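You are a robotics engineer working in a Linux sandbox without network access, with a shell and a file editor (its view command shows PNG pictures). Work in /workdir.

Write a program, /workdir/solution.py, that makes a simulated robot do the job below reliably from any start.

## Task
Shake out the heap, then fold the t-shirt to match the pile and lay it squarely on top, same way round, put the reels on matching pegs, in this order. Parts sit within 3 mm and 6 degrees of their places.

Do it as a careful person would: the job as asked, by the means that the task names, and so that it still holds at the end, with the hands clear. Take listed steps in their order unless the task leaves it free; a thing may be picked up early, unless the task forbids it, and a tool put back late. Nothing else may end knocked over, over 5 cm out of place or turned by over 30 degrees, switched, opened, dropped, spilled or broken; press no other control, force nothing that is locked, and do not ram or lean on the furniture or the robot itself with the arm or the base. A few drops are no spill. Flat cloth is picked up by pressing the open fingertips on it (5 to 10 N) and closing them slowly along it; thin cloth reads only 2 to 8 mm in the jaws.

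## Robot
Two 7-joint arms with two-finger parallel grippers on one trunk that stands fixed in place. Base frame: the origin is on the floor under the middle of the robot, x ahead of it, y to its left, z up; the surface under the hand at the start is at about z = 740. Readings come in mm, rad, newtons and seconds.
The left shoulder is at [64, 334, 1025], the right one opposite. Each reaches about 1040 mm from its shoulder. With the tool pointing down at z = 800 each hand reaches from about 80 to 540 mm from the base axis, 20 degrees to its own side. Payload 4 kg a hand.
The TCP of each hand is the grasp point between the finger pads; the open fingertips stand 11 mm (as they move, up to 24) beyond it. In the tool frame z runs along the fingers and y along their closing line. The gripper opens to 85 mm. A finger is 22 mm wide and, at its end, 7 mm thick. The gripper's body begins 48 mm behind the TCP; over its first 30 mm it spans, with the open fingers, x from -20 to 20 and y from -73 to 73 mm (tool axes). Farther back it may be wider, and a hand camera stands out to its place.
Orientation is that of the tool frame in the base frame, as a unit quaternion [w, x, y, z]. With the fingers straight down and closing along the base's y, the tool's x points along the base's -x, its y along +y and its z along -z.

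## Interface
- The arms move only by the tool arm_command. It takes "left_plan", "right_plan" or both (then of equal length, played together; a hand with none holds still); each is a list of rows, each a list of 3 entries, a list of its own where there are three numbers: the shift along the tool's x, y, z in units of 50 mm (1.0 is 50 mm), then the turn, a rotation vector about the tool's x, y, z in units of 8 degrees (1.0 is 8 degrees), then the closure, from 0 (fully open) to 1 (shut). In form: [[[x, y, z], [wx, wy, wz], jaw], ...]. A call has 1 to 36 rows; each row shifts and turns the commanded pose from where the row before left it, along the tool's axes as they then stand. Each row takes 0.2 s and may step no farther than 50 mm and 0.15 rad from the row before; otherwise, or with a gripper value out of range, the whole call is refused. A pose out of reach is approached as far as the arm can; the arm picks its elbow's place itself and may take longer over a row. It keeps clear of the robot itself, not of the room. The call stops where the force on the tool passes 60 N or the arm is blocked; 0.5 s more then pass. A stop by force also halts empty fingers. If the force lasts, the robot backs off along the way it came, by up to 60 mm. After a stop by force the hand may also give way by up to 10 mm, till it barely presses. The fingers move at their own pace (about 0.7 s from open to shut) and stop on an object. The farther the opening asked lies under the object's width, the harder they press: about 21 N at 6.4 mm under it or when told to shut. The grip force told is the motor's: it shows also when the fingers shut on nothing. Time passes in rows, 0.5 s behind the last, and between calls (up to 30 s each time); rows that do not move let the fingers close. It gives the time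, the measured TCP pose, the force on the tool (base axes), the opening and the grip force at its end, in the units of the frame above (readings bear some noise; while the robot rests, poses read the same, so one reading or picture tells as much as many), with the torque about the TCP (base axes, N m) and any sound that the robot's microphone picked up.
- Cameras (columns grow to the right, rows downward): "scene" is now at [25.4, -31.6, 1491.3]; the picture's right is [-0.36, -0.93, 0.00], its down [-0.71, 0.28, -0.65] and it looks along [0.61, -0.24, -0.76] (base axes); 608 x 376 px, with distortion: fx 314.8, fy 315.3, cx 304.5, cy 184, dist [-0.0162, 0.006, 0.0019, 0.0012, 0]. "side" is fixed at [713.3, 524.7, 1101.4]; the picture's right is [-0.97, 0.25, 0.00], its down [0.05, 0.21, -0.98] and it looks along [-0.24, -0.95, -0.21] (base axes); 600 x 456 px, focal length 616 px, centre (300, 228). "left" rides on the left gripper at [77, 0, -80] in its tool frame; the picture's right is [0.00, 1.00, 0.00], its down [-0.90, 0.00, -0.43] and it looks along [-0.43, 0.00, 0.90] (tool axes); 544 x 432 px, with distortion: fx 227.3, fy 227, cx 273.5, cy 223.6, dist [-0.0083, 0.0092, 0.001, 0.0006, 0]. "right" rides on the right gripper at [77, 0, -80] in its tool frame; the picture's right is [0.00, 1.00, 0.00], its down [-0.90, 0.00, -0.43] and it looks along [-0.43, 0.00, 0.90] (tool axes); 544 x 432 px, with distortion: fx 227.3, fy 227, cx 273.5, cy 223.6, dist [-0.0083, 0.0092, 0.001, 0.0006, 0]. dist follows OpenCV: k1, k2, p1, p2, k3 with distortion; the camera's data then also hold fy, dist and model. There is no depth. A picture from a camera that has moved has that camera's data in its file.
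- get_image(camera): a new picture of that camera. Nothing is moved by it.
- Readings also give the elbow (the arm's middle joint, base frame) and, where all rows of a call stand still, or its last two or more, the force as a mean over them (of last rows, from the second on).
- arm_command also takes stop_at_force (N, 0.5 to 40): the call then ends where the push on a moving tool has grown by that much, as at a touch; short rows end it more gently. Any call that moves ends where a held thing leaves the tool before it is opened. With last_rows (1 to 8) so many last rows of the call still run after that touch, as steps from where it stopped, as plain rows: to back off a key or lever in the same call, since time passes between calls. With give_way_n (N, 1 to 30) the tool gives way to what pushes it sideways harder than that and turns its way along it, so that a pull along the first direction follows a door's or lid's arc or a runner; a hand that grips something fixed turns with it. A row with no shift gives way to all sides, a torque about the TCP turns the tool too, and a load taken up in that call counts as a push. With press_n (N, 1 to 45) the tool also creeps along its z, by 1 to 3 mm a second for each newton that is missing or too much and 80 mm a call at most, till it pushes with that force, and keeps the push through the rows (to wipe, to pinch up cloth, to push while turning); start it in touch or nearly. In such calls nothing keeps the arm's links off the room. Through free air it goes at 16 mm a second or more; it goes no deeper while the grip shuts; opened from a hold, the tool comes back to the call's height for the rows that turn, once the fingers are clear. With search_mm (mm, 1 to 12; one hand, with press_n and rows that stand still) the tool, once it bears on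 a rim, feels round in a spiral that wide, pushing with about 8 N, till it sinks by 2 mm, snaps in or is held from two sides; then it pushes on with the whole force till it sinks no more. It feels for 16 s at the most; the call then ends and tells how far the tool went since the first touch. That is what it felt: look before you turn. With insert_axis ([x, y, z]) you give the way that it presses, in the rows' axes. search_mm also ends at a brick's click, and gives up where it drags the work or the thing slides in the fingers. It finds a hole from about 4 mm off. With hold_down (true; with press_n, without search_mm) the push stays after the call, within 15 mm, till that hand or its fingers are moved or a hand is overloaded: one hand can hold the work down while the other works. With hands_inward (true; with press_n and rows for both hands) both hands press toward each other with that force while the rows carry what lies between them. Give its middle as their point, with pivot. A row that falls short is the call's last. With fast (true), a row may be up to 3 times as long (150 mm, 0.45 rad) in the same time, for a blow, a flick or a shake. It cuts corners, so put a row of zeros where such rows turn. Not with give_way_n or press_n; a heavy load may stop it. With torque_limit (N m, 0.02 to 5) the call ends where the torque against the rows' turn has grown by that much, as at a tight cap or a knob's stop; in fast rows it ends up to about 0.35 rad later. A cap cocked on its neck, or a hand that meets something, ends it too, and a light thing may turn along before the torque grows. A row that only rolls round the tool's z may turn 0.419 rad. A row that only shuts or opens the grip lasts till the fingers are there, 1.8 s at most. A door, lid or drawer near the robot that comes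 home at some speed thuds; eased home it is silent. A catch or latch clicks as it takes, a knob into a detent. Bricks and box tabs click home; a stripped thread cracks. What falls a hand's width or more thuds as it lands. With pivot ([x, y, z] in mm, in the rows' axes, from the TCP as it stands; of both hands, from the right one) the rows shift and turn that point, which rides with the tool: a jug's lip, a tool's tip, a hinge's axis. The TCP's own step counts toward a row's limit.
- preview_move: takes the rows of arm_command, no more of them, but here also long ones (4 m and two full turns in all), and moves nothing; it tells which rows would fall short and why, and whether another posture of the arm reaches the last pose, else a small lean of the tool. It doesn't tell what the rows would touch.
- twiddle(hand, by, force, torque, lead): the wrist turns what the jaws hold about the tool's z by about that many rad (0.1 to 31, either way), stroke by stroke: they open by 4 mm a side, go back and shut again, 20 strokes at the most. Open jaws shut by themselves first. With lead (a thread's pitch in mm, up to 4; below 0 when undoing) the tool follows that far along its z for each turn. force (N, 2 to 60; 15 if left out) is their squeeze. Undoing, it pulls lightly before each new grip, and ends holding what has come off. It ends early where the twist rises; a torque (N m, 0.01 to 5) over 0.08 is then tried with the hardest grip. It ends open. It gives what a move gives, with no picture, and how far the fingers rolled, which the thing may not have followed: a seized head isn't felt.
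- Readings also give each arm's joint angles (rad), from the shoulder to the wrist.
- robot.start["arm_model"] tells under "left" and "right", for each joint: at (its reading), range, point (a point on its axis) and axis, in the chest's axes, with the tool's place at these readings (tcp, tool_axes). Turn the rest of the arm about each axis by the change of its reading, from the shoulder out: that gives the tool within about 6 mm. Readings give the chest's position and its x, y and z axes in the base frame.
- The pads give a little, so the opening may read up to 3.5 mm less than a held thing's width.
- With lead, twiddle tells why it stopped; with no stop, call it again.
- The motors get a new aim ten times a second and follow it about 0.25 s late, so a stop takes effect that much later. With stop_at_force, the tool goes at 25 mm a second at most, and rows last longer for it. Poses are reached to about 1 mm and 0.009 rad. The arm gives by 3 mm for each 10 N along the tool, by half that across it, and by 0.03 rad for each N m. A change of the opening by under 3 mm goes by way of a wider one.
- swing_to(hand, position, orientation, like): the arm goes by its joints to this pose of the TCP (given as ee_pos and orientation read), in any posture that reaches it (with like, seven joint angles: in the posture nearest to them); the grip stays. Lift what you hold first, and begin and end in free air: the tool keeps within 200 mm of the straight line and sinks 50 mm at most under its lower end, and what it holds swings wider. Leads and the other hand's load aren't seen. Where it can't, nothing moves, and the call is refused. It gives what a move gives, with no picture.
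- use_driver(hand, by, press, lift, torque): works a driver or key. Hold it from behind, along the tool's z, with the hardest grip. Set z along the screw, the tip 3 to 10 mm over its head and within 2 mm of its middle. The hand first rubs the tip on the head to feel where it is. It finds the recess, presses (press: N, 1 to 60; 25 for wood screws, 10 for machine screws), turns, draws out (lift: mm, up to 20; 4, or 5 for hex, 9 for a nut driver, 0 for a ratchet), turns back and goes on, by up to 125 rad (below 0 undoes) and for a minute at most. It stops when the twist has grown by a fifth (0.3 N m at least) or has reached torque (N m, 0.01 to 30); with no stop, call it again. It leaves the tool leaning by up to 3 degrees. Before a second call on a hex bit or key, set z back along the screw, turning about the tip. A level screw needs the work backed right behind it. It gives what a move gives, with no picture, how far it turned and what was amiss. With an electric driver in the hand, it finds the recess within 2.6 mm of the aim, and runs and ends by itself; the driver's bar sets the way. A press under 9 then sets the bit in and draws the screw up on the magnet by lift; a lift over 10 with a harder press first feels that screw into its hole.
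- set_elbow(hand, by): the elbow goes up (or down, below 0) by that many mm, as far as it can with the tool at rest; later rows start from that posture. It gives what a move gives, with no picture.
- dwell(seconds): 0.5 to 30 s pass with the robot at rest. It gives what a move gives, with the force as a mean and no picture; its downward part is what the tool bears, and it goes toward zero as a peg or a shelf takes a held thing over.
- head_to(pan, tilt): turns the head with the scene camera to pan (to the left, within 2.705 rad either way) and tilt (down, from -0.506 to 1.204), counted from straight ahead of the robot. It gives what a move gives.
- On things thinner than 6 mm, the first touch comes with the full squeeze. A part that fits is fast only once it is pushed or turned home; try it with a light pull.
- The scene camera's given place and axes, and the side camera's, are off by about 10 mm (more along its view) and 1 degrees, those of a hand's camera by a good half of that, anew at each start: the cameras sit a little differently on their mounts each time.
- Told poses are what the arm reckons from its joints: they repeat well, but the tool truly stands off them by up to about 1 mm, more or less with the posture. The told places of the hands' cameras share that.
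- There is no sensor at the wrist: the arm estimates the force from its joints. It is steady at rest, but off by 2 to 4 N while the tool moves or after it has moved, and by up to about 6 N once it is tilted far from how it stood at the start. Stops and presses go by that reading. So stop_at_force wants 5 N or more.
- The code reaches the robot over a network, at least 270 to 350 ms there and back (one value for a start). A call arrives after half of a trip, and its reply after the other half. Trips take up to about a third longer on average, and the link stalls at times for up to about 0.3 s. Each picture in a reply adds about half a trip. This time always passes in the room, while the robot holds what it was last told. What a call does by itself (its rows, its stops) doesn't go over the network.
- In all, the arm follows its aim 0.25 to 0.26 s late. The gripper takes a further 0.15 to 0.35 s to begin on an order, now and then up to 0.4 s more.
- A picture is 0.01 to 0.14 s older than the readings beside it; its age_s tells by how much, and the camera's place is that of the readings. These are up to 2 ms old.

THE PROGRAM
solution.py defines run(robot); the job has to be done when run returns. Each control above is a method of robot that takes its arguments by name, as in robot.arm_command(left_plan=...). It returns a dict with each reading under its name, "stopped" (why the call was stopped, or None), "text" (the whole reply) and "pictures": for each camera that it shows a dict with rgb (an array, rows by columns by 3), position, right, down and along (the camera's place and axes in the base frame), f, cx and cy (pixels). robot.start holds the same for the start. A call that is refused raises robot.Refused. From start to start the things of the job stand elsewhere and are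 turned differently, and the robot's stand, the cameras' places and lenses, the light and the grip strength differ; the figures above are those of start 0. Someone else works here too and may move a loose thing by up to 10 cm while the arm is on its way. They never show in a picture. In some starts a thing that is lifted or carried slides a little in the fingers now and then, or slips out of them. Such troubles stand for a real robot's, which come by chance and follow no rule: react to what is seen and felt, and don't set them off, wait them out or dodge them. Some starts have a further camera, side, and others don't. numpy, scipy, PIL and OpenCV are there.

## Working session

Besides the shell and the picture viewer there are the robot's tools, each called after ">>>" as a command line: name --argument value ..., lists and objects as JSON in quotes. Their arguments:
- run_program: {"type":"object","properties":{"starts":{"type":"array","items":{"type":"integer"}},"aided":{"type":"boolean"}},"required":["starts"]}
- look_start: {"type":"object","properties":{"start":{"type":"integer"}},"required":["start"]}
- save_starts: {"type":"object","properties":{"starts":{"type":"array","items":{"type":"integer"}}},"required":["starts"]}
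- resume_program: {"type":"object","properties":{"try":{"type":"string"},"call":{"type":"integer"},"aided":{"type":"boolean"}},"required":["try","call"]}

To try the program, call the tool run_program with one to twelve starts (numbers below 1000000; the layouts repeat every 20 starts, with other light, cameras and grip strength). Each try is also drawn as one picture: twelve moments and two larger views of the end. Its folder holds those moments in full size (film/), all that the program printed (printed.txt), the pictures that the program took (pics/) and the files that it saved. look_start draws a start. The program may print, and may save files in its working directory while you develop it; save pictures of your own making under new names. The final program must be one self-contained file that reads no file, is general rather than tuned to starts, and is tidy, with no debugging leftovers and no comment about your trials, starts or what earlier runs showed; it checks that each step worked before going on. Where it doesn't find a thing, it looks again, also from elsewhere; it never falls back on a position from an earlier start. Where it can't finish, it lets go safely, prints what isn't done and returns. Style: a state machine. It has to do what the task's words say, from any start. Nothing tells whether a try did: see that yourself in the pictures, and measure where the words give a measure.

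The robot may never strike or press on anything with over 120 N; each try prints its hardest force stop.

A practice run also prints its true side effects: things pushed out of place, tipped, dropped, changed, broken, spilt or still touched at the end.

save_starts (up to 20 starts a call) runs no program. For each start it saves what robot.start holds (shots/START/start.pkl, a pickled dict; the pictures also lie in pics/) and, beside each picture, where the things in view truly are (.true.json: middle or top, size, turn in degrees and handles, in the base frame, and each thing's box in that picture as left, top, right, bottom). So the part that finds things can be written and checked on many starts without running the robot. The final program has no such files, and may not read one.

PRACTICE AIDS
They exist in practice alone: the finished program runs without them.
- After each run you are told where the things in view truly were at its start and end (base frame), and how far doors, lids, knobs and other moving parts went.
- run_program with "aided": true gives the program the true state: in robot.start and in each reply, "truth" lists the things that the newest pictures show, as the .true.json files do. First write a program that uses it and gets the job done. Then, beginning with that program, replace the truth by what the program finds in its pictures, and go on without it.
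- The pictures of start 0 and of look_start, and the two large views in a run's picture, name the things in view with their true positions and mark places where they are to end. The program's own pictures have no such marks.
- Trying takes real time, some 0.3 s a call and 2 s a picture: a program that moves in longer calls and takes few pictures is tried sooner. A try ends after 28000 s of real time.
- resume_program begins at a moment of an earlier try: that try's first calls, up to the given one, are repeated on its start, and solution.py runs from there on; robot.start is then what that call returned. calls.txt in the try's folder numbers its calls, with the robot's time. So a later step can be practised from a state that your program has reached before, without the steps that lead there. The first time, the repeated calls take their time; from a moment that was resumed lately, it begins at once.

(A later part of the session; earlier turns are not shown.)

>>> run_program --starts '[8,9,10,11,12,13,14,15,16,17,18,19]' --aided true

```text
start 8: the program ran to its end; ended at 305 s after 147 calls; force stops 0; side effects: none; picture: runs/009_start8/film.png
truly, at the start (base frame, mm): mended teal t-shirt middle [563.0, -127.0, 773.0], its own corners (two of the hem, then the upper outer ends) [[661.0, -102.0, 742.0], [570.0, -90.0, 742.0], [490.0, -60.0, 743.0], [604.0, -196.0, 744.0]], the middle of its top edge [461.0, -161.0, 749.0], 22% lying open; blue darning wool reel middle [460.0, -423.0, 758.0], turned -73.0 degrees; green darning wool reel middle [516.0, -399.0, 758.0], turned -95.0 degrees; orange darning wool reel middle [578.0, -407.0, 758.0], turned -92.0 degrees; purple darning wool reel middle [564.0, -532.0, 758.0], turned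 -123.0 degrees; red darning wool reel middle [639.0, -405.0, 758.0], turned -104.0 degrees; yellow darning wool reel middle [760.0, -544.0, 758.0], turned -85.0 degrees
truly, at the end (base frame, mm): mended teal t-shirt middle [563.0, -127.0, 773.0], its own corners (two of the hem, then the upper outer ends) [[661.0, -102.0, 742.0], [570.0, -90.0, 742.0], [490.0, -60.0, 743.0], [604.0, -196.0, 744.0]], the middle of its top edge [461.0, -161.0, 749.0], 22% lying open; blue darning wool reel middle [822.0, -424.0, 770.0], turned -77.0 degrees; green darning wool reel middle [770.0, -476.0, 770.0], turned -90.0 degrees; orange darning wool reel middle [578.0, -407.0, 758.0], turned -92.0 degrees; purple darning wool reel middle [822.0, -476.0, 770.0], turned -46.0 degrees; red darning wool reel middle [639.0, -405.0, 758.0], turned -104.0 degrees; yellow darning wool reel middle [760.0, -544.0, 758.0], turned -85.0 degrees; folded teal t-shirt middle [667.0, 368.0, 770.0], turned -105.0 degrees; folded teal t-shirt middle [671.0, 371.0, 750.0], turned -107.0 degrees

start 9: the program ran to its end; ended at 268 s after 130 calls; force stops 0; side effects: none; picture: runs/009_start9/film.png
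truly, at the start (base frame, mm): mended teal t-shirt middle [563.0, -128.0, 773.0], its own corners (two of the hem, then the upper outer ends) [[661.0, -102.0, 742.0], [570.0, -90.0, 742.0], [490.0, -61.0, 743.0], [604.0, -196.0, 744.0]], the middle of its top edge [461.0, -162.0, 749.0], 22% lying open; blue darning wool reel middle [473.0, -409.0, 758.0], turned -95.0 degrees; green darning wool reel middle [520.0, -510.0, 758.0], turned -89.0 degrees; orange darning wool reel middle [572.0, -421.0, 758.0], turned -58.0 degrees; purple darning wool reel middle [619.0, -545.0, 758.0], turned -95.0 degrees; red darning wool reel middle [648.0, -401.0, 758.0], turned -101.0 degrees; yellow darning wool reel middle [685.0, -537.0, 758.0], turned -98.0 degrees
truly, at the end (base frame, mm): mended teal t-shirt middle [563.0, -128.0, 773.0], its own corners (two of the hem, then the upper outer ends) [[661.0, -102.0, 742.0], [570.0, -90.0, 742.0], [490.0, -61.0, 743.0], [604.0, -196.0, 744.0]], the middle of its top edge [461.0, -162.0, 749.0], 22% lying open; blue darning wool reel middle [822.0, -425.0, 770.0], turned -63.0 degrees; green darning wool reel middle [749.0, -447.0, 769.0], turned -135.0 degrees; orange darning wool reel middle [572.0, -421.0, 758.0], turned -58.0 degrees; purple darning wool reel middle [822.0, -477.0, 770.0], turned -94.0 degrees; red darning wool reel middle [648.0, -401.0, 758.0], turned -101.0 degrees; yellow darning wool reel middle [685.0, -537.0, 758.0], turned -98.0 degrees; black pressure disc middle [485.0, 565.0, 747.0], turned -90.0 degrees; folded teal t-shirt middle [556.0, 352.0, 770.0], turned -66.0 degrees; orange grip ring middle [568.0, 562.0, 750.0], turned -90.0 degrees; folded teal t-shirt middle [558.0, 363.0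, 750.0], turned -69.0 degrees; dark green screw cap middle [620.0, 630.0, 762.0], turned -90.0 degrees

start 10: the program ran to its end; ended at 262 s after 130 calls; force stops 0; side effects: none; picture: runs/009_start10/film.png
truly, at the start (base frame, mm): mended teal t-shirt middle [557.0, -112.0, 773.0], its own corners (two of the hem, then the upper outer ends) [[459.0, -138.0, 742.0], [550.0, -150.0, 742.0], [630.0, -179.0, 743.0], [516.0, -44.0, 744.0]], the middle of its top edge [659.0, -78.0, 749.0], 22% lying open; blue darning wool reel middle [502.0, -425.0, 758.0], turned -65.0 degrees; green darning wool reel middle [510.0, -515.0, 758.0], turned -91.0 degrees; orange darning wool reel middle [583.0, -423.0, 758.0], turned -100.0 degrees; purple darning wool reel middle [613.0, -542.0, 758.0], turned -89.0 degrees; red darning wool reel middle [636.0, -418.0, 758.0], turned -90.0 degrees; yellow darning wool reel middle [608.0, -488.0, 758.0], turned -84.0 degrees; folded teal t-shirt middle [441.0, 283.0, 770.0], turned -85.0 degrees; folded teal t-shirt middle [447.0, 290.0, 750.0], turned -88.0 degrees
truly, at the end (base frame, mm): mended teal t-shirt middle [557.0, -112.0, 773.0], its own corners (two of the hem, then the upper outer ends) [[459.0, -138.0, 742.0], [550.0, -150.0, 742.0], [630.0, -179.0, 743.0], [516.0, -44.0, 744.0]], the middle of its top edge [659.0, -78.0, 749.0], 22% lying open; blue darning wool reel middle [822.0, -424.0, 770.0], turned -61.0 degrees; green darning wool reel middle [770.0, -475.0, 770.0], turned -90.0 degrees; orange darning wool reel middle [583.0, -423.0, 758.0], turned -100.0 degrees; purple darning wool reel middle [822.0, -475.0, 770.0], turned -109.0 degrees; red darning wool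 reel middle [636.0, -418.0, 758.0], turned -90.0 degrees; yellow darning wool reel middle [608.0, -488.0, 758.0], turned -84.0 degrees; black pressure disc middle [485.0, 565.0, 747.0], turned -90.0 degrees; orange grip ring middle [568.0, 562.0, 750.0], turned -90.0 degrees; folded teal t-shirt middle [441.0, 283.0, 770.0], turned -85.0 degrees; folded teal t-shirt middle [447.0, 290.0, 750.0], turned -88.0 degrees

start 11: the program ran to its end; ended at 285 s after 141 calls; force stops 0; side effects: none; picture: runs/009_start11/film.png
truly, at the start (base frame, mm): mended teal t-shirt middle [557.0, -112.0, 773.0], its own corners (two of the hem, then the upper outer ends) [[459.0, -138.0, 742.0], [550.0, -150.0, 742.0], [630.0, -179.0, 743.0], [516.0, -44.0, 744.0]], the middle of its top edge [659.0, -78.0, 749.0], 22% lying open; blue darning wool reel middle [440.0, -406.0, 758.0], turned -105.0 degrees; green darning wool reel middle [510.0, -530.0, 758.0], turned -108.0 degrees; orange darning wool reel middle [536.0, -396.0, 758.0], turned -101.0 degrees; purple darning wool reel middle [562.0, -472.0, 758.0], turned -85.0 degrees; red darning wool reel middle [645.0, -401.0, 758.0], turned -103.0 degrees; yellow darning wool reel middle [657.0, -530.0, 758.0], turned -98.0 degrees
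truly, at the end (base frame, mm): mended teal t-shirt middle [557.0, -112.0, 773.0], its own corners (two of the hem, then the upper outer ends) [[459.0, -138.0, 742.0], [550.0, -150.0, 742.0], [630.0, -179.0, 743.0], [516.0, -44.0, 744.0]], the middle of its top edge [659.0, -78.0, 749.0], 22% lying open; blue darning wool reel middle [822.0, -424.0, 770.0], turned -98.0 degrees; green darning wool reel middle [770.0, -476.0, 770.0], turned -116.0 degrees; orange darning wool reel middle [536.0, -396.0, 758.0], turned -101.0 degrees; purple darning wool reel middle [822.0, -475.0, 770.0], turned -88.0 degrees; red darning wool reel middle [645.0, -401.0, 758.0], turned -103.0 degrees; yellow darning wool reel middle [657.0, -530.0, 758.0], turned -98.0 degrees; folded teal t-shirt middle [556.0, 329.0, 770.0], turned -110.0 degrees; folded teal t-shirt middle [559.0, 332.0, 750.0], turned -112.0 degrees

start 12: the program ran to its end; ended at 283 s after 142 calls; force stops 0; side effects: none; picture: runs/009_start12/film.png
truly, at the start (base frame, mm): mended teal t-shirt middle [557.0, -112.0, 773.0], its own corners (two of the hem, then the upper outer ends) [[459.0, -138.0, 742.0], [550.0, -150.0, 742.0], [630.0, -179.0, 743.0], [516.0, -44.0, 744.0]], the middle of its top edge [659.0, -78.0, 749.0], 22% lying open; blue darning wool reel middle [500.0, -414.0, 758.0], turned -110.0 degrees; green darning wool reel middle [633.0, -567.0, 758.0], turned -72.0 degrees; orange darning wool reel middle [562.0, -413.0, 758.0], turned -104.0 degrees; purple darning wool reel middle [574.0, -509.0, 758.0], turned -103.0 degrees; red darning wool reel middle [638.0, -427.0, 758.0], turned -87.0 degrees; yellow darning wool reel middle [748.0, -552.0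, 758.0], turned -72.0 degrees
truly, at the end (base frame, mm): mended teal t-shirt middle [557.0, -112.0, 773.0], its own corners (two of the hem, then the upper outer ends) [[459.0, -138.0, 742.0], [550.0, -150.0, 742.0], [630.0, -179.0, 743.0], [516.0, -44.0, 744.0]], the middle of its top edge [659.0, -78.0, 749.0], 22% lying open; blue darning wool reel middle [822.0, -424.0, 770.0], turned -106.0 degrees; green darning wool reel middle [836.0, -555.0, 757.0], turned 55.0 degrees; orange darning wool reel middle [562.0, -413.0, 758.0], turned -104.0 degrees; purple darning wool reel middle [822.0, -476.0, 770.0], turned -106.0 degrees; red darning wool reel middle [638.0, -427.0, 758.0], turned -87.0 degrees; yellow darning wool reel middle [748.0, -552.0, 758.0], turned -72.0 degrees; folded teal t-shirt middle [663.0, 351.0, 770.0], turned -87.0 degrees; folded teal t-shirt middle [669.0, 356.0, 750.0], turned -90.0 degrees

start 13: the program ran to its end; ended at 384 s after 173 calls; force stops 0; side effects: none; picture: runs/009_start13/film.png
truly, at the start (base frame, mm): mended teal t-shirt middle [563.0, -127.0, 773.0], its own corners (two of the hem, then the upper outer ends) [[661.0, -102.0, 742.0], [570.0, -90.0, 742.0], [490.0, -60.0, 743.0], [604.0, -196.0, 744.0]], the middle of its top edge [461.0, -161.0, 749.0], 22% lying open; blue darning wool reel middle [507.0, -399.0, 758.0], turned -110.0 degrees; green darning wool reel middle [452.0, -429.0, 758.0], turned -91.0 degrees; orange darning wool reel middle [574.0, -419.0, 758.0], turned -81.0 degrees; purple darning wool reel middle [553.0, -483.0, 758.0], turned -105.0 degrees; red darning wool reel middle [648.0, -397.0, 758.0], turned -97.0 degrees; yellow darning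 wool reel middle [685.0, -536.0, 758.0], turned -96.0 degrees
truly, at the end (base frame, mm): mended teal t-shirt middle [563.0, -127.0, 773.0], its own corners (two of the hem, then the upper outer ends) [[661.0, -102.0, 742.0], [570.0, -90.0, 742.0], [490.0, -60.0, 743.0], [604.0, -196.0, 744.0]], the middle of its top edge [461.0, -161.0, 749.0], 22% lying open; blue darning wool reel middle [822.0, -424.0, 770.0], turned -108.0 degrees; green darning wool reel middle [771.0, -476.0, 770.0], turned -87.0 degrees; orange darning wool reel middle [719.0, -476.0, 770.0], turned -86.0 degrees; purple darning wool reel middle [822.0, -476.0, 770.0], turned -115.0 degrees; red darning wool reel middle [719.0, -424.0, 770.0], turned -94.0 degrees; yellow darning wool reel middle [770.0, -424.0, 770.0], turned -94.0 degrees; black pressure disc middle [485.0, 565.0, 747.0], turned -90.0 degrees; folded teal t-shirt middle [523.0, 342.0, 770.0], turned -72.0 degrees; folded teal t-shirt middle [526.0, 353.0, 750.0], turned -75.0 degrees; orange grip ring middle [568.0, 562.0, 750.0], turned -90.0 degrees

start 14: the program ran to its end; ended at 266 s after 131 calls; force stops 0; side effects: none; picture: runs/009_start14/film.png
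truly, at the start (base frame, mm): mended teal t-shirt middle [557.0, -112.0, 773.0], its own corners (two of the hem, then the upper outer ends) [[459.0, -138.0, 742.0], [550.0, -150.0, 742.0], [630.0, -179.0, 743.0], [516.0, -44.0, 744.0]], the middle of its top edge [659.0, -78.0, 749.0], 22% lying open; blue darning wool reel middle [430.0, -405.0, 758.0], turned -115.0 degrees; green darning wool reel middle [631.0, -565.0, 758.0], turned -70.0 degrees; orange darning wool reel middle [563.0, -418.0, 758.0], turned -99.0 degrees; purple darning wool reel middle [697.0, -553.0, 758.0], turned -124.0 degrees; red darning wool reel middle [634.0, -428.0, 758.0], turned -97.0 degrees; yellow darning wool reel middle [608.0, -481.0, 758.0], turned -88.0 degrees
truly, at the end (base frame, mm): mended teal t-shirt middle [557.0, -112.0, 773.0], its own corners (two of the hem, then the upper outer ends) [[459.0, -138.0, 742.0], [550.0, -150.0, 742.0], [630.0, -179.0, 743.0], [516.0, -44.0, 744.0]], the middle of its top edge [659.0, -78.0, 749.0], 22% lying open; blue darning wool reel middle [822.0, -424.0, 770.0], turned -112.0 degrees; green darning wool reel middle [770.0, -476.0, 770.0], turned -93.0 degrees; orange darning wool reel middle [563.0, -418.0, 758.0], turned -99.0 degrees; purple darning wool reel middle [822.0, -476.0, 770.0], turned -124.0 degrees; red darning wool reel middle [634.0, -428.0, 758.0], turned -97.0 degrees; yellow darning wool reel middle [608.0, -481.0, 758.0], turned -88.0 degrees; black pressure disc middle [485.0, 565.0, 747.0], turned -90.0 degrees; folded teal t-shirt middle [571.0, 341.0, 770.0], turned -65.0 degrees; orange grip ring middle [568.0, 562.0, 750.0], turned -90.0 degrees; folded teal t-shirt middle [572.0, 351.0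, 750.0], turned -68.0 degrees; dark green screw cap middle [620.0, 630.0, 762.0], turned -90.0 degrees

start 15: the program ran to its end; ended at 248 s after 120 calls; force stops 0; side effects: none; picture: runs/009_start15/film.png
truly, at the start (base frame, mm): mended teal t-shirt middle [557.0, -112.0, 773.0], its own corners (two of the hem, then the upper outer ends) [[459.0, -138.0, 742.0], [550.0, -150.0, 742.0], [630.0, -179.0, 743.0], [516.0, -44.0, 744.0]], the middle of its top edge [659.0, -78.0, 749.0], 22% lying open; blue darning wool reel middle [459.0, -426.0, 758.0], turned -103.0 degrees; green darning wool reel middle [589.0, -576.0, 758.0], turned -58.0 degrees; orange darning wool reel middle [534.0, -413.0, 758.0], turned -93.0 degrees; purple darning wool reel middle [539.0, -500.0, 758.0], turned -72.0 degrees; red darning wool reel middle [636.0, -419.0, 758.0], turned -71.0 degrees; yellow darning wool reel middle [645.0, -509.0, 758.0], turned -88.0 degrees
truly, at the end (base frame, mm): mended teal t-shirt middle [557.0, -112.0, 773.0], its own corners (two of the hem, then the upper outer ends) [[459.0, -138.0, 742.0], [550.0, -150.0, 742.0], [630.0, -179.0, 743.0], [516.0, -44.0, 744.0]], the middle of its top edge [659.0, -78.0, 749.0], 22% lying open; blue darning wool reel middle [742.0, -447.0, 769.0], turned 155.0 degrees; green darning wool reel middle [589.0, -576.0, 758.0], turned -58.0 degrees; orange darning wool reel middle [534.0, -413.0, 758.0], turned -93.0 degrees; purple darning wool reel middle [822.0, -476.0, 770.0], turned -75.0 degrees; red darning wool reel middle [636.0, -419.0, 758.0], turned -71.0 degrees; yellow darning wool reel middle [645.0, -509.0, 758.0], turned -88.0 degrees; folded teal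 t-shirt middle [623.0, 299.0, 770.0], turned -55.0 degrees; folded teal t-shirt middle [623.0, 303.0, 750.0], turned -57.0 degrees

start 16: the program ran to its end; ended at 289 s after 145 calls; force stops 0; side effects: none; picture: runs/009_start16/film.png
truly, at the start (base frame, mm): mended teal t-shirt middle [557.0, -112.0, 773.0], its own corners (two of the hem, then the upper outer ends) [[459.0, -138.0, 742.0], [550.0, -150.0, 742.0], [630.0, -179.0, 743.0], [516.0, -44.0, 744.0]], the middle of its top edge [659.0, -78.0, 749.0], 22% lying open; blue darning wool reel middle [485.0, -427.0, 758.0], turned -82.0 degrees; green darning wool reel middle [615.0, -539.0, 758.0], turned -91.0 degrees; orange darning wool reel middle [550.0, -430.0, 758.0], turned -100.0 degrees; purple darning wool reel middle [524.0, -512.0, 758.0], turned -95.0 degrees; red darning wool reel middle [606.0, -418.0, 758.0], turned -96.0 degrees; yellow darning wool reel middle [644.0, -489.0, 758.0], turned -91.0 degrees
truly, at the end (base frame, mm): mended teal t-shirt middle [557.0, -112.0, 773.0], its own corners (two of the hem, then the upper outer ends) [[459.0, -138.0, 742.0], [550.0, -150.0, 742.0], [630.0, -179.0, 743.0], [516.0, -44.0, 744.0]], the middle of its top edge [659.0, -78.0, 749.0], 22% lying open; blue darning wool reel middle [822.0, -424.0, 770.0], turned -93.0 degrees; green darning wool reel middle [770.0, -476.0, 770.0], turned -90.0 degrees; orange darning wool reel middle [550.0, -430.0, 758.0], turned -100.0 degrees; purple darning wool reel middle [823.0, -475.0, 770.0], turned -93.0 degrees; red darning wool reel middle [606.0, -418.0, 758.0], turned -96.0 degrees; yellow darning wool reel middle [644.0, -489.0, 758.0], turned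 -91.0 degrees; folded teal t-shirt middle [660.0, 331.0, 770.0], turned -56.0 degrees; folded teal t-shirt middle [660.0, 335.0, 750.0], turned -59.0 degrees

start 17: the program ran to its end; ended at 309 s after 144 calls; force stops 0; side effects: none; picture: runs/009_start17/film.png
truly, at the start (base frame, mm): mended teal t-shirt middle [557.0, -112.0, 773.0], its own corners (two of the hem, then the upper outer ends) [[459.0, -138.0, 742.0], [550.0, -150.0, 742.0], [630.0, -179.0, 743.0], [516.0, -44.0, 744.0]], the middle of its top edge [659.0, -78.0, 749.0], 22% lying open; blue darning wool reel middle [492.0, -426.0, 758.0], turned -103.0 degrees; green darning wool reel middle [571.0, -541.0, 758.0], turned -120.0 degrees; orange darning wool reel middle [576.0, -399.0, 758.0], turned -94.0 degrees; purple darning wool reel middle [576.0, -469.0, 758.0], turned -105.0 degrees; red darning wool reel middle [637.0, -397.0, 758.0], turned -87.0 degrees; yellow darning wool reel middle [638.0, -466.0, 758.0], turned -116.0 degrees
truly, at the end (base frame, mm): mended teal t-shirt middle [557.0, -112.0, 773.0], its own corners (two of the hem, then the upper outer ends) [[459.0, -138.0, 742.0], [550.0, -150.0, 742.0], [630.0, -179.0, 743.0], [516.0, -44.0, 744.0]], the middle of its top edge [659.0, -78.0, 749.0], 22% lying open; blue darning wool reel middle [822.0, -424.0, 770.0], turned -108.0 degrees; green darning wool reel middle [771.0, -476.0, 770.0], turned -119.0 degrees; orange darning wool reel middle [576.0, -399.0, 758.0], turned -94.0 degrees; purple darning wool reel middle [822.0, -476.0, 770.0], turned -99.0 degrees; red darning wool reel middle [637.0, -397.0, 758.0], turned -87.0 degrees; yellow darning wool reel middle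 [638.0, -466.0, 758.0], turned -116.0 degrees; black pressure disc middle [485.0, 565.0, 747.0], turned -90.0 degrees; orange grip ring middle [568.0, 562.0, 750.0], turned -90.0 degrees; folded teal t-shirt middle [426.0, 277.0, 770.0], turned -67.0 degrees; folded teal t-shirt middle [428.0, 288.0, 750.0], turned -69.0 degrees; dark green screw cap middle [620.0, 630.0, 762.0], turned -90.0 degrees

start 18: the program ran to its end; ended at 210 s after 89 calls; force stops 0; side effects: none; picture: runs/009_start18/film.png
truly, at the start (base frame, mm): mended teal t-shirt middle [563.0, -127.0, 773.0], its own corners (two of the hem, then the upper outer ends) [[661.0, -102.0, 742.0], [570.0, -90.0, 742.0], [490.0, -60.0, 743.0], [604.0, -196.0, 744.0]], the middle of its top edge [461.0, -161.0, 749.0], 22% lying open; blue darning wool reel middle [450.0, -397.0, 758.0], turned -111.0 degrees; green darning wool reel middle [502.0, -465.0, 758.0], turned -92.0 degrees; orange darning wool reel middle [513.0, -409.0, 758.0], turned -114.0 degrees; purple darning wool reel middle [556.0, -521.0, 758.0], turned -89.0 degrees; red darning wool reel middle [650.0, -402.0, 758.0], turned -94.0 degrees; yellow darning wool reel middle [619.0, -486.0, 758.0], turned -59.0 degrees; folded teal t-shirt middle [552.0, 294.0, 770.0], turned -60.0 degrees
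truly, at the end (base frame, mm): mended teal t-shirt middle [563.0, -127.0, 773.0], its own corners (two of the hem, then the upper outer ends) [[661.0, -102.0, 742.0], [570.0, -90.0, 742.0], [490.0, -60.0, 743.0], [604.0, -196.0, 744.0]], the middle of its top edge [461.0, -161.0, 749.0], 22% lying open; blue darning wool reel middle [822.0, -424.0, 770.0], turned -109.0 degrees; green darning wool reel middle [770.0, -476.0, 770.0], turned -77.0 degrees; orange darning wool reel middle [718.0, -475.0, 770.0], turned -117.0 degrees; purple darning wool reel middle [822.0, -476.0, 770.0], turned -85.0 degrees; red darning wool reel middle [718.0, -423.0, 770.0], turned -95.0 degrees; yellow darning wool reel middle [770.0, -423.0, 770.0], turned -61.0 degrees; orange grip ring middle [568.0, 562.0, 750.0], turned -90.0 degrees; folded teal t-shirt middle [552.0, 294.0, 770.0], turned -60.0 degrees; folded teal t-shirt middle [553.0, 301.0, 750.0], turned -63.0 degrees

start 19: the program ran to its end; ended at 329 s after 150 calls; force stops 0; side effects: none; picture: runs/009_start19/film.png
truly, at the start (base frame, mm): mended teal t-shirt middle [557.0, -112.0, 773.0], its own corners (two of the hem, then the upper outer ends) [[459.0, -138.0, 742.0], [550.0, -150.0, 742.0], [630.0, -179.0, 743.0], [516.0, -44.0, 744.0]], the middle of its top edge [659.0, -78.0, 749.0], 22% lying open; blue darning wool reel middle [462.0, -403.0, 758.0], turned -101.0 degrees; green darning wool reel middle [466.0, -488.0, 758.0], turned -106.0 degrees; orange darning wool reel middle [541.0, -404.0, 758.0], turned -113.0 degrees; purple darning wool reel middle [569.0, -502.0, 758.0], turned -91.0 degrees; red darning wool reel middle [605.0, -403.0, 758.0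], turned -106.0 degrees; yellow darning wool reel middle [637.0, -484.0, 758.0], turned -101.0 degrees
truly, at the end (base frame, mm): mended teal t-shirt middle [557.0, -112.0, 773.0], its own corners (two of the hem, then the upper outer ends) [[459.0, -138.0, 742.0], [550.0, -150.0, 742.0], [630.0, -179.0, 743.0], [516.0, -44.0, 744.0]], the middle of its top edge [659.0, -78.0, 749.0], 22% lying open; blue darning wool reel middle [822.0, -423.0, 770.0], turned -97.0 degrees; green darning wool reel middle [770.0, -476.0, 770.0], turned -123.0 degrees; orange darning wool reel middle [541.0, -404.0, 758.0], turned -113.0 degrees; purple darning wool reel middle [822.0, -476.0, 770.0], turned -91.0 degrees; red darning wool reel middle [605.0, -403.0, 758.0], turned -106.0 degrees; yellow darning wool reel middle [637.0, -484.0, 758.0], turned -101.0 degrees; black pressure disc middle [485.0, 565.0, 747.0], turned -90.0 degrees; green punch barrel middle [515.0, 670.0, 810.0], turned -90.0 degrees; orange grip ring middle [568.0, 562.0, 750.0], turned -90.0 degrees; folded teal t-shirt middle [610.0, 389.0, 770.0], turned -97.0 degrees; folded teal t-shirt middle [615.0, 393.0, 750.0], turned -100.0 degrees; dark green screw cap middle [620.0, 630.0, 762.0], turned -90.0 degrees
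```

```bash
cd /workdir; ls; ls src dev runs | head -150; wc -l src/*.py dev/*.py
```

```text
dev
pics
runs
shots
solution.py
src
start0
v
dev:
P.py
__pycache__
calib_all.py
exp8.py
exp9.py
fake.py
hooks.py
lib.py
mont.py
mounts.pkl
show.py
t.py

runs:
002_start18
003_start0
004_start0
004_start1
005_start0
005_start1
005_start2
005_start3
006_start0
007_start0
007_start1
007_start12
007_start15
007_start17
007_start19
007_start2
007_start3
007_start4
007_start5
007_start6
007_start7
008_start0
008_start1
008_start10
008_start11
008_start2
008_start3
008_start4
008_start5
008_start6
008_start7
008_start8
008_start9
009_start10
009_start11
009_start12
009_start13
009_start14
009_start15
009_start16
009_start17
009_start18
009_start19
009_start8
009_start9

src:
a_motion.py
b_vision.py
e_reels.py
  286 src/a_motion.py
  212 src/b_vision.py
  181 src/e_reels.py
    8 dev/P.py
   14 dev/calib_all.py
  130 dev/exp8.py
   14 dev/exp9.py
   22 dev/fake.py
   39 dev/hooks.py
  156 dev/lib.py
   17 dev/mont.py
   23 dev/show.py
   11 dev/t.py
 1113 total
```

```bash
cd /workdir; cat src/a_motion.py
```

```text
import functools
import itertools

import cv2
import numpy as np
from scipy.ndimage import map_coordinates
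from scipy.optimize import least_squares
from scipy.spatial import cKDTree
from scipy.spatial.transform import Rotation

# Millimetres and degrees in the base frame, unless said otherwise.
LEFT, RIGHT = "left", "right"
HANDS = (LEFT, RIGHT)
TABLE = 740.0
SHOULDER = {LEFT: np.array([60.0, 330.0, 1025.0]), RIGHT: np.array([60.0, -330.0, 1025.0])}
UPPER_ARM, FOREARM, WRIST_TO_TIP = 421.0, 314.0, 334.0
TCP_TO_TIP = 24.3
FULL_OPENING = 85.0
REST = {LEFT: (440.0, 470.0, 960.0), RIGHT: (450.0, -450.0, 960.0)}
WALL_Y = -670.0
TOOL_DOWN = Rotation.from_euler("x", 180, degrees=True)

# Balls (x, y, z from the fingertips in tool axes, radius) that cover a hand.
HAND_BALLS = np.array([
    (0, 14, -20, 16), (0, -14, -20, 16), (0, 34, -68, 26), (0, -34, -68, 26), (0, 26, -108, 38),
    (0, -26, -108, 38), (0, 0, -160, 48), (77, 0, -122, 40), (-35, 0, -175, 40), (55, 0, -190, 42),
    (0, 0, -225, 48), (0, 0, -280, 50), (0, 0, -334, 56)], float)
TRUNK_BALLS = np.array([(0, 0, z, 125) for z in (800, 920, 1040, 1160, 1280, 1400, 1500)], float)

# Paces as (mm, rad) for each row.
GENTLE, BRISK, FAST = (48.0, 0.145), (80.0, 0.26), (130.0, 0.40)


class Setback(Exception):
    """A step did not have its effect."""


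def vec(*values):
    return np.hstack(values).astype(float)


def unit(v):
    return v / (np.linalg.norm(v, axis=-1, keepdims=True) + 1e-9)


def length(v):
    return np.linalg.norm(v, axis=-1)


def bearing(v):
    return np.degrees(np.arctan2(v[..., 1], v[..., 0]))


def towards(angle):
    a = np.radians(angle)
    return np.stack([np.cos(a), np.sin(a)], -1)


def wrap(angle, period=360.0):
    return (angle + period / 2) % period - period / 2


def turned(points, angle):
    c, s = towards(angle)
    return np.asarray(points, float) @ np.array([[c, s], [-s, c]])


# ---------------------------------------------------------------------------------------------
# Arms. A pose is (x, y, z, lean x, lean y, yaw): the place of the shut fingertips, how far and
# which way the fingers point off the vertical, and the side that the hand's camera is on.
# ---------------------------------------------------------------------------------------------

def rotation_of(pose):
    a = np.radians(pose[..., 3:])
    swing = np.stack([a[..., 1], -a[..., 0], 0 * a[..., 0]], -1)
    return Rotation.from_rotvec(swing) * Rotation.from_rotvec(a[..., 2:] * [0, 0, 1]) * TOOL_DOWN


def arm_bearing(hand, pose):
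    return bearing(pose[..., :3] - WRIST_TO_TIP * rotation_of(pose).apply([0, 0, 1]) - SHOULDER[hand])


def unwound(hand, pose):
    """The same pose with its yaw counted the way the wrist's roll joint reaches it."""
    middle = arm_bearing(hand, pose)
    return vec(pose[:5], middle + wrap(pose[5] - middle))


def tip_rise(opening):
    """How far the fingertips draw back when they open this wide."""
    return 56 * (1 - np.sqrt(1 - (max(opening / 2 - 6.2, 0) / 56) ** 2))


def arm_shape(hand, poses):
    """For each pose, the balls that cover the arm and a cost that grows near the arm's limits."""
    axes = rotation_of(poses).as_matrix()
    centres = poses[:, None, :3] + np.einsum("nij,kj->nki", axes, HAND_BALLS[:, :3])
    wrist, shoulder = centres[:, -1], SHOULDER[hand]
    span = length(wrist - shoulder)
    along = unit(wrist - shoulder)
    upward = unit(vec(0, 0, 1) - along * along[:, 2:])
    run = np.clip((span ** 2 + UPPER_ARM ** 2 - FOREARM ** 2) / (2 * span), -UPPER_ARM, UPPER_ARM)
    elbow = shoulder + along * run[:, None] + upward * np.sqrt(UPPER_ARM ** 2 - run ** 2)[:, None]
    links = [wrist + (elbow - wrist) * t for t in (0.25, 0.5, 0.75, 1)] + [(elbow + shoulder) / 2]
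    radii = vec(HAND_BALLS[:, 3], np.full(len(links), 54))
    centres = np.concatenate([centres, np.stack(links, 1)], 1)
    balls = np.concatenate([centres, np.broadcast_to(radii[:, None], centres.shape[:2] + (1,))], -1)

    bend = np.degrees(np.arccos(np.clip(np.sum(unit(wrist - elbow) * axes[:, :, 2], -1), -1, 1)))
    roll = np.abs(poses[:, 5] - bearing(along))
    elbow_ahead = np.sum((elbow - shoulder)[:, :2] * unit(along[:, :2]), -1)
    lowest, rightmost = ((balls[:, 4:, k] - balls[:, 4:, 3]).min(1) for k in (2, 1))
    excess = [(span - 708) / 2, (320 - span) / 8, (bend - 104) / 2, (roll - 140) / 4, (100 - elbow_ahead) / 25,
              (TABLE + 35 - lowest) / 3, (WALL_Y - rightmost) / 3, (15 - clearance(balls, TRUNK_BALLS)) / 6]
    return balls, sum(np.maximum(e, 0) ** 2 for e in excess)


def joint_angles(hand, pose):
    """The posture with the elbow up that reaches this pose (rad); the right arm mirrors the left."""
    rotation = rotation_of(pose)
    wrist = pose[:3] - WRIST_TO_TIP * rotation.apply([0, 0, 1]) - SHOULDER[hand]
    elbow = np.arccos(np.clip((wrist @ wrist - UPPER_ARM ** 2 - FOREARM ** 2) / (2 * UPPER_ARM * FOREARM), -1, 1))
    pan = np.arctan2(wrist[1], wrist[0])
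    lift = np.arctan2(length(wrist[:2]), wrist[2]) - np.arctan2(FOREARM * np.sin(elbow),
                                                                UPPER_ARM + FOREARM * np.cos(elbow))
    forearm = Rotation.from_euler("ZY", [pan, lift + elbow])
    twist, bend, roll = (forearm.inv() * rotation * Rotation.from_euler("z", np.pi)).as_euler("ZYZ")
    if abs(twist) > 2.0:
        twist, bend, roll = wrap(twist + np.pi, 2 * np.pi), -bend, wrap(roll + np.pi, 2 * np.pi)
    side = 1 if hand == LEFT else -1
    return [float(q) for q in (-side * pan, lift, 0, elbow, side * twist, bend, side * roll)]


def clearance(balls, others):
    gaps = length(balls[:, :, None, :3] - others[:, :3]) - balls[:, :, None, 3] - others[:, 3]
    return gaps.min((1, 2))


FREE_LEANS = np.vstack([np.zeros((1, 2))] + [
    tilt * towards(np.arange(0, 360, 20.0)) for tilt in (7, 14, 21, 28, 36, 44, 52, 62, 74)])


def settle(aims, level=False, before=None, beside=None):
    """Leans the aimed poses as little as reach and the room between the arms allow.

    With level, both fingertips of a hand stay at one height. beside is the pose of a hand that
    stays where it is. Returns the poses and their cost."""
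    options = {}
    for hand, aim in aims.items():
        leans = np.arange(-56, 57, 4.0)[:, None] * towards(aim[5]) if level else np.vstack([aim[3:5], FREE_LEANS])
        poses = np.tile(aim, (len(leans), 1))
        poses[:, 3:5] = leans
        balls, cost = arm_shape(hand, poses)
        cost += (length(leans - aim[3:5]) / 20) ** 2
        if before:
            cost += (length(leans - before[hand][3:5]) / 40) ** 2
        options[hand] = poses, balls, cost
    for hand, pose in (beside or {}).items():
        options[hand] = pose[None], arm_shape(hand, pose[None])[0], np.zeros(1)
    picks = {hand: np.argmin(option[2]) for hand, option in options.items()}
    crowding = 0.0
    if len(options) == 2:
        for hand, other in [HANDS, HANDS[::-1]] * 2:
            gap = clearance(options[hand][1], options[other][1][picks[other]])
            crowded = (np.maximum(40 - gap, 0) / 12) ** 2 + (np.maximum(15 - gap, 0) / 3) ** 2
            picks[hand] = np.argmin(options[hand][2] + crowded)
            crowding = crowded[picks[hand]]
    poses = {hand: options[hand][0][picks[hand]] for hand in aims}
    return poses, crowding + sum(options[hand][2][picks[hand]] for hand in aims)


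def reach_for(hand, place, yaw=None, lean=(0, 0), beside=None):
    """A pose of one hand at this place; the camera faces outward unless a yaw is given."""
    place = np.asarray(place, float)
    aim = vec(place, lean, bearing(place - SHOULDER[hand]) if yaw is None else yaw)
    return settle({hand: unwound(hand, aim)}, beside=beside)[0][hand]


def vantage(hand, target, distance, yaws=None, lean=(0, 0), beside=None):
    """A pose that points the fingers at the target from this far, so the hand's camera has it in view."""
    outward = bearing(target - SHOULDER[hand])
    yaws = outward + np.arange(-120, 121, 30) if yaws is None else yaws
    poses = np.array([vec(target, tilt, outward + wrap(yaw - outward))
                      for tilt in np.vstack([lean, FREE_LEANS]) for yaw in yaws])
    poses[:, :3] -= distance * rotation_of(poses).apply([0, 0, 1])
    balls, cost = arm_shape(hand, poses)
    cost += (length(poses[:, 3:5] - lean) / 15) ** 2 + ((poses[:, 5] - outward) / 200) ** 2
    for other, pose in (beside or {}).items():
        cost += (np.maximum(50 - clearance(balls, arm_shape(other, pose[None])[0][0]), 0) / 6) ** 2
    return poses[np.argmin(cost)]


def shifted(poses, *shift):
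    return {hand: pose + vec(*shift, 0, 0, 0) for hand, pose in poses.items()}


class Arms:
    """Moves the hands through poses and keeps the latest readings."""

    def __init__(self, robot):
        self.robot = robot
        self.readings = robot.start
        self.opening = {h: 0.0 if self.width(h) < 12 else self.width(h) for h in HANDS}

    def width(self, hand):
        return self.readings[hand + "_grip_width"]

    def force(self, hand):
        return np.array(self.readings[hand + "_contact_force"], float)

    def rotation(self, hand):
        w, x, y, z = self.readings[hand + "_orientation"]
        return Rotation.from_quat([x, y, z, w])

    def pose(self, hand):
        rotation = self.rotation(hand)
        fingers = rotation.apply([0, 0, 1])
        lean = unit(fingers[:2]) * np.degrees(np.arctan2(length(fingers[:2]), -fingers[2]))
        twist = TOOL_DOWN * rotation_of(vec(0, 0, 0, lean, 0)).inv() * rotation
        tip = self.readings[hand + "_ee_pos"] + TCP_TO_TIP * fingers
        return unwound(hand, vec(tip, lean, bearing(twist.apply([1, 0, 0]))))

    def poses(self, hands=HANDS):
        return {hand: self.pose(hand) for hand in hands}

    def move(self, *stops, pace=GENTLE, **options):
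        """Goes through the stops and returns why it ended early, if it did.

        A stop maps hands to poses. It may also hold "open" (mm, for the hands that it names),
        "rows" (the least number of rows) and its own "pace"."""
        hands = [h for h in HANDS if any(h in stop for stop in stops)]
        last, plans = self.poses(hands), {hand: [] for hand in hands}
        for stop in stops:
            goal = {h: last[h] if stop.get(h) is None else unwound(h, stop[h]) for h in hands}
            self.opening.update({h: stop["open"] for h in hands if h in stop and "open" in stop})
            for count in itertools.count(stop.get("rows", 1)):
                steps = {h: self._steps(last[h], goal[h], count) for h in hands}
                step, turn = stop.get("pace", pace)
                if all(length(s).max() <= step and length(t).max() <= turn for s, t in steps.values()):
                    break
            for hand, (shifts, turns) in steps.items():
                closure = float(np.clip(1 - self.opening[hand] / FULL_OPENING, 0, 1))
                plans[hand] += [[(s / 50).tolist(), (np.degrees(t) / 8).tolist(), closure]
                                for s, t in zip(shifts, turns)]
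            last = goal
        if any(stop.get("pace", pace)[0] > GENTLE[0] for stop in stops):
            options["fast"] = True
        for first in range(0, len(plans[hands[0]]), 36):
            rows = {hand + "_plan": plan[first:first + 36] for hand, plan in plans.items()}
            self.readings = self.robot.arm_command(**rows, **options)
            if self.readings["stopped"]:
                return self.readings["stopped"]
        if any(length(self.pose(h)[:3] - last[h][:3]) > 15 for h in hands) and "press_n" not in options:
            return "a hand fell short of its aim"
        return None

    @staticmethod
    def _steps(start, goal, count):
        poses = np.linspace(start, goal, count + 1)
        rotations = rotation_of(poses)
        tcp = poses[:, :3] - TCP_TO_TIP * rotations.apply([0, 0, 1])
        back = rotations[:-1].inv()
        return back.apply(np.diff(tcp, axis=0)), (back * rotations[1:]).as_rotvec()

    def travel(self, hand, pose):
        """Takes a hand through free air to a pose, where the arm then stands with its elbow up."""
        rotation = rotation_of(pose)
        x, y, z, w = rotation.as_quat().tolist()
        tcp = pose[:3] - TCP_TO_TIP * rotation.apply([0, 0, 1])
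        try:
            self.readings = self.robot.swing_to(hand=hand, position=tcp.tolist(), orientation=[w, x, y, z],
                                                like=joint_angles(hand, pose))
        except self.robot.Refused:
            self.move({hand: pose}, pace=BRISK)
        return length(self.pose(hand)[:3] - pose[:3]) < 10

    def rest(self, *hands):
        for hand in hands:
            if length(self.pose(hand)[:3] - REST[hand]) > 20:
                self.travel(hand, reach_for(hand, REST[hand]))

    def set_opening(self, hands, opening):
        self.move({**dict.fromkeys(hands), "open": opening})

    def turn_head(self, pan, tilt):
        self.readings = self.robot.head_to(pan=pan, tilt=tilt)
```

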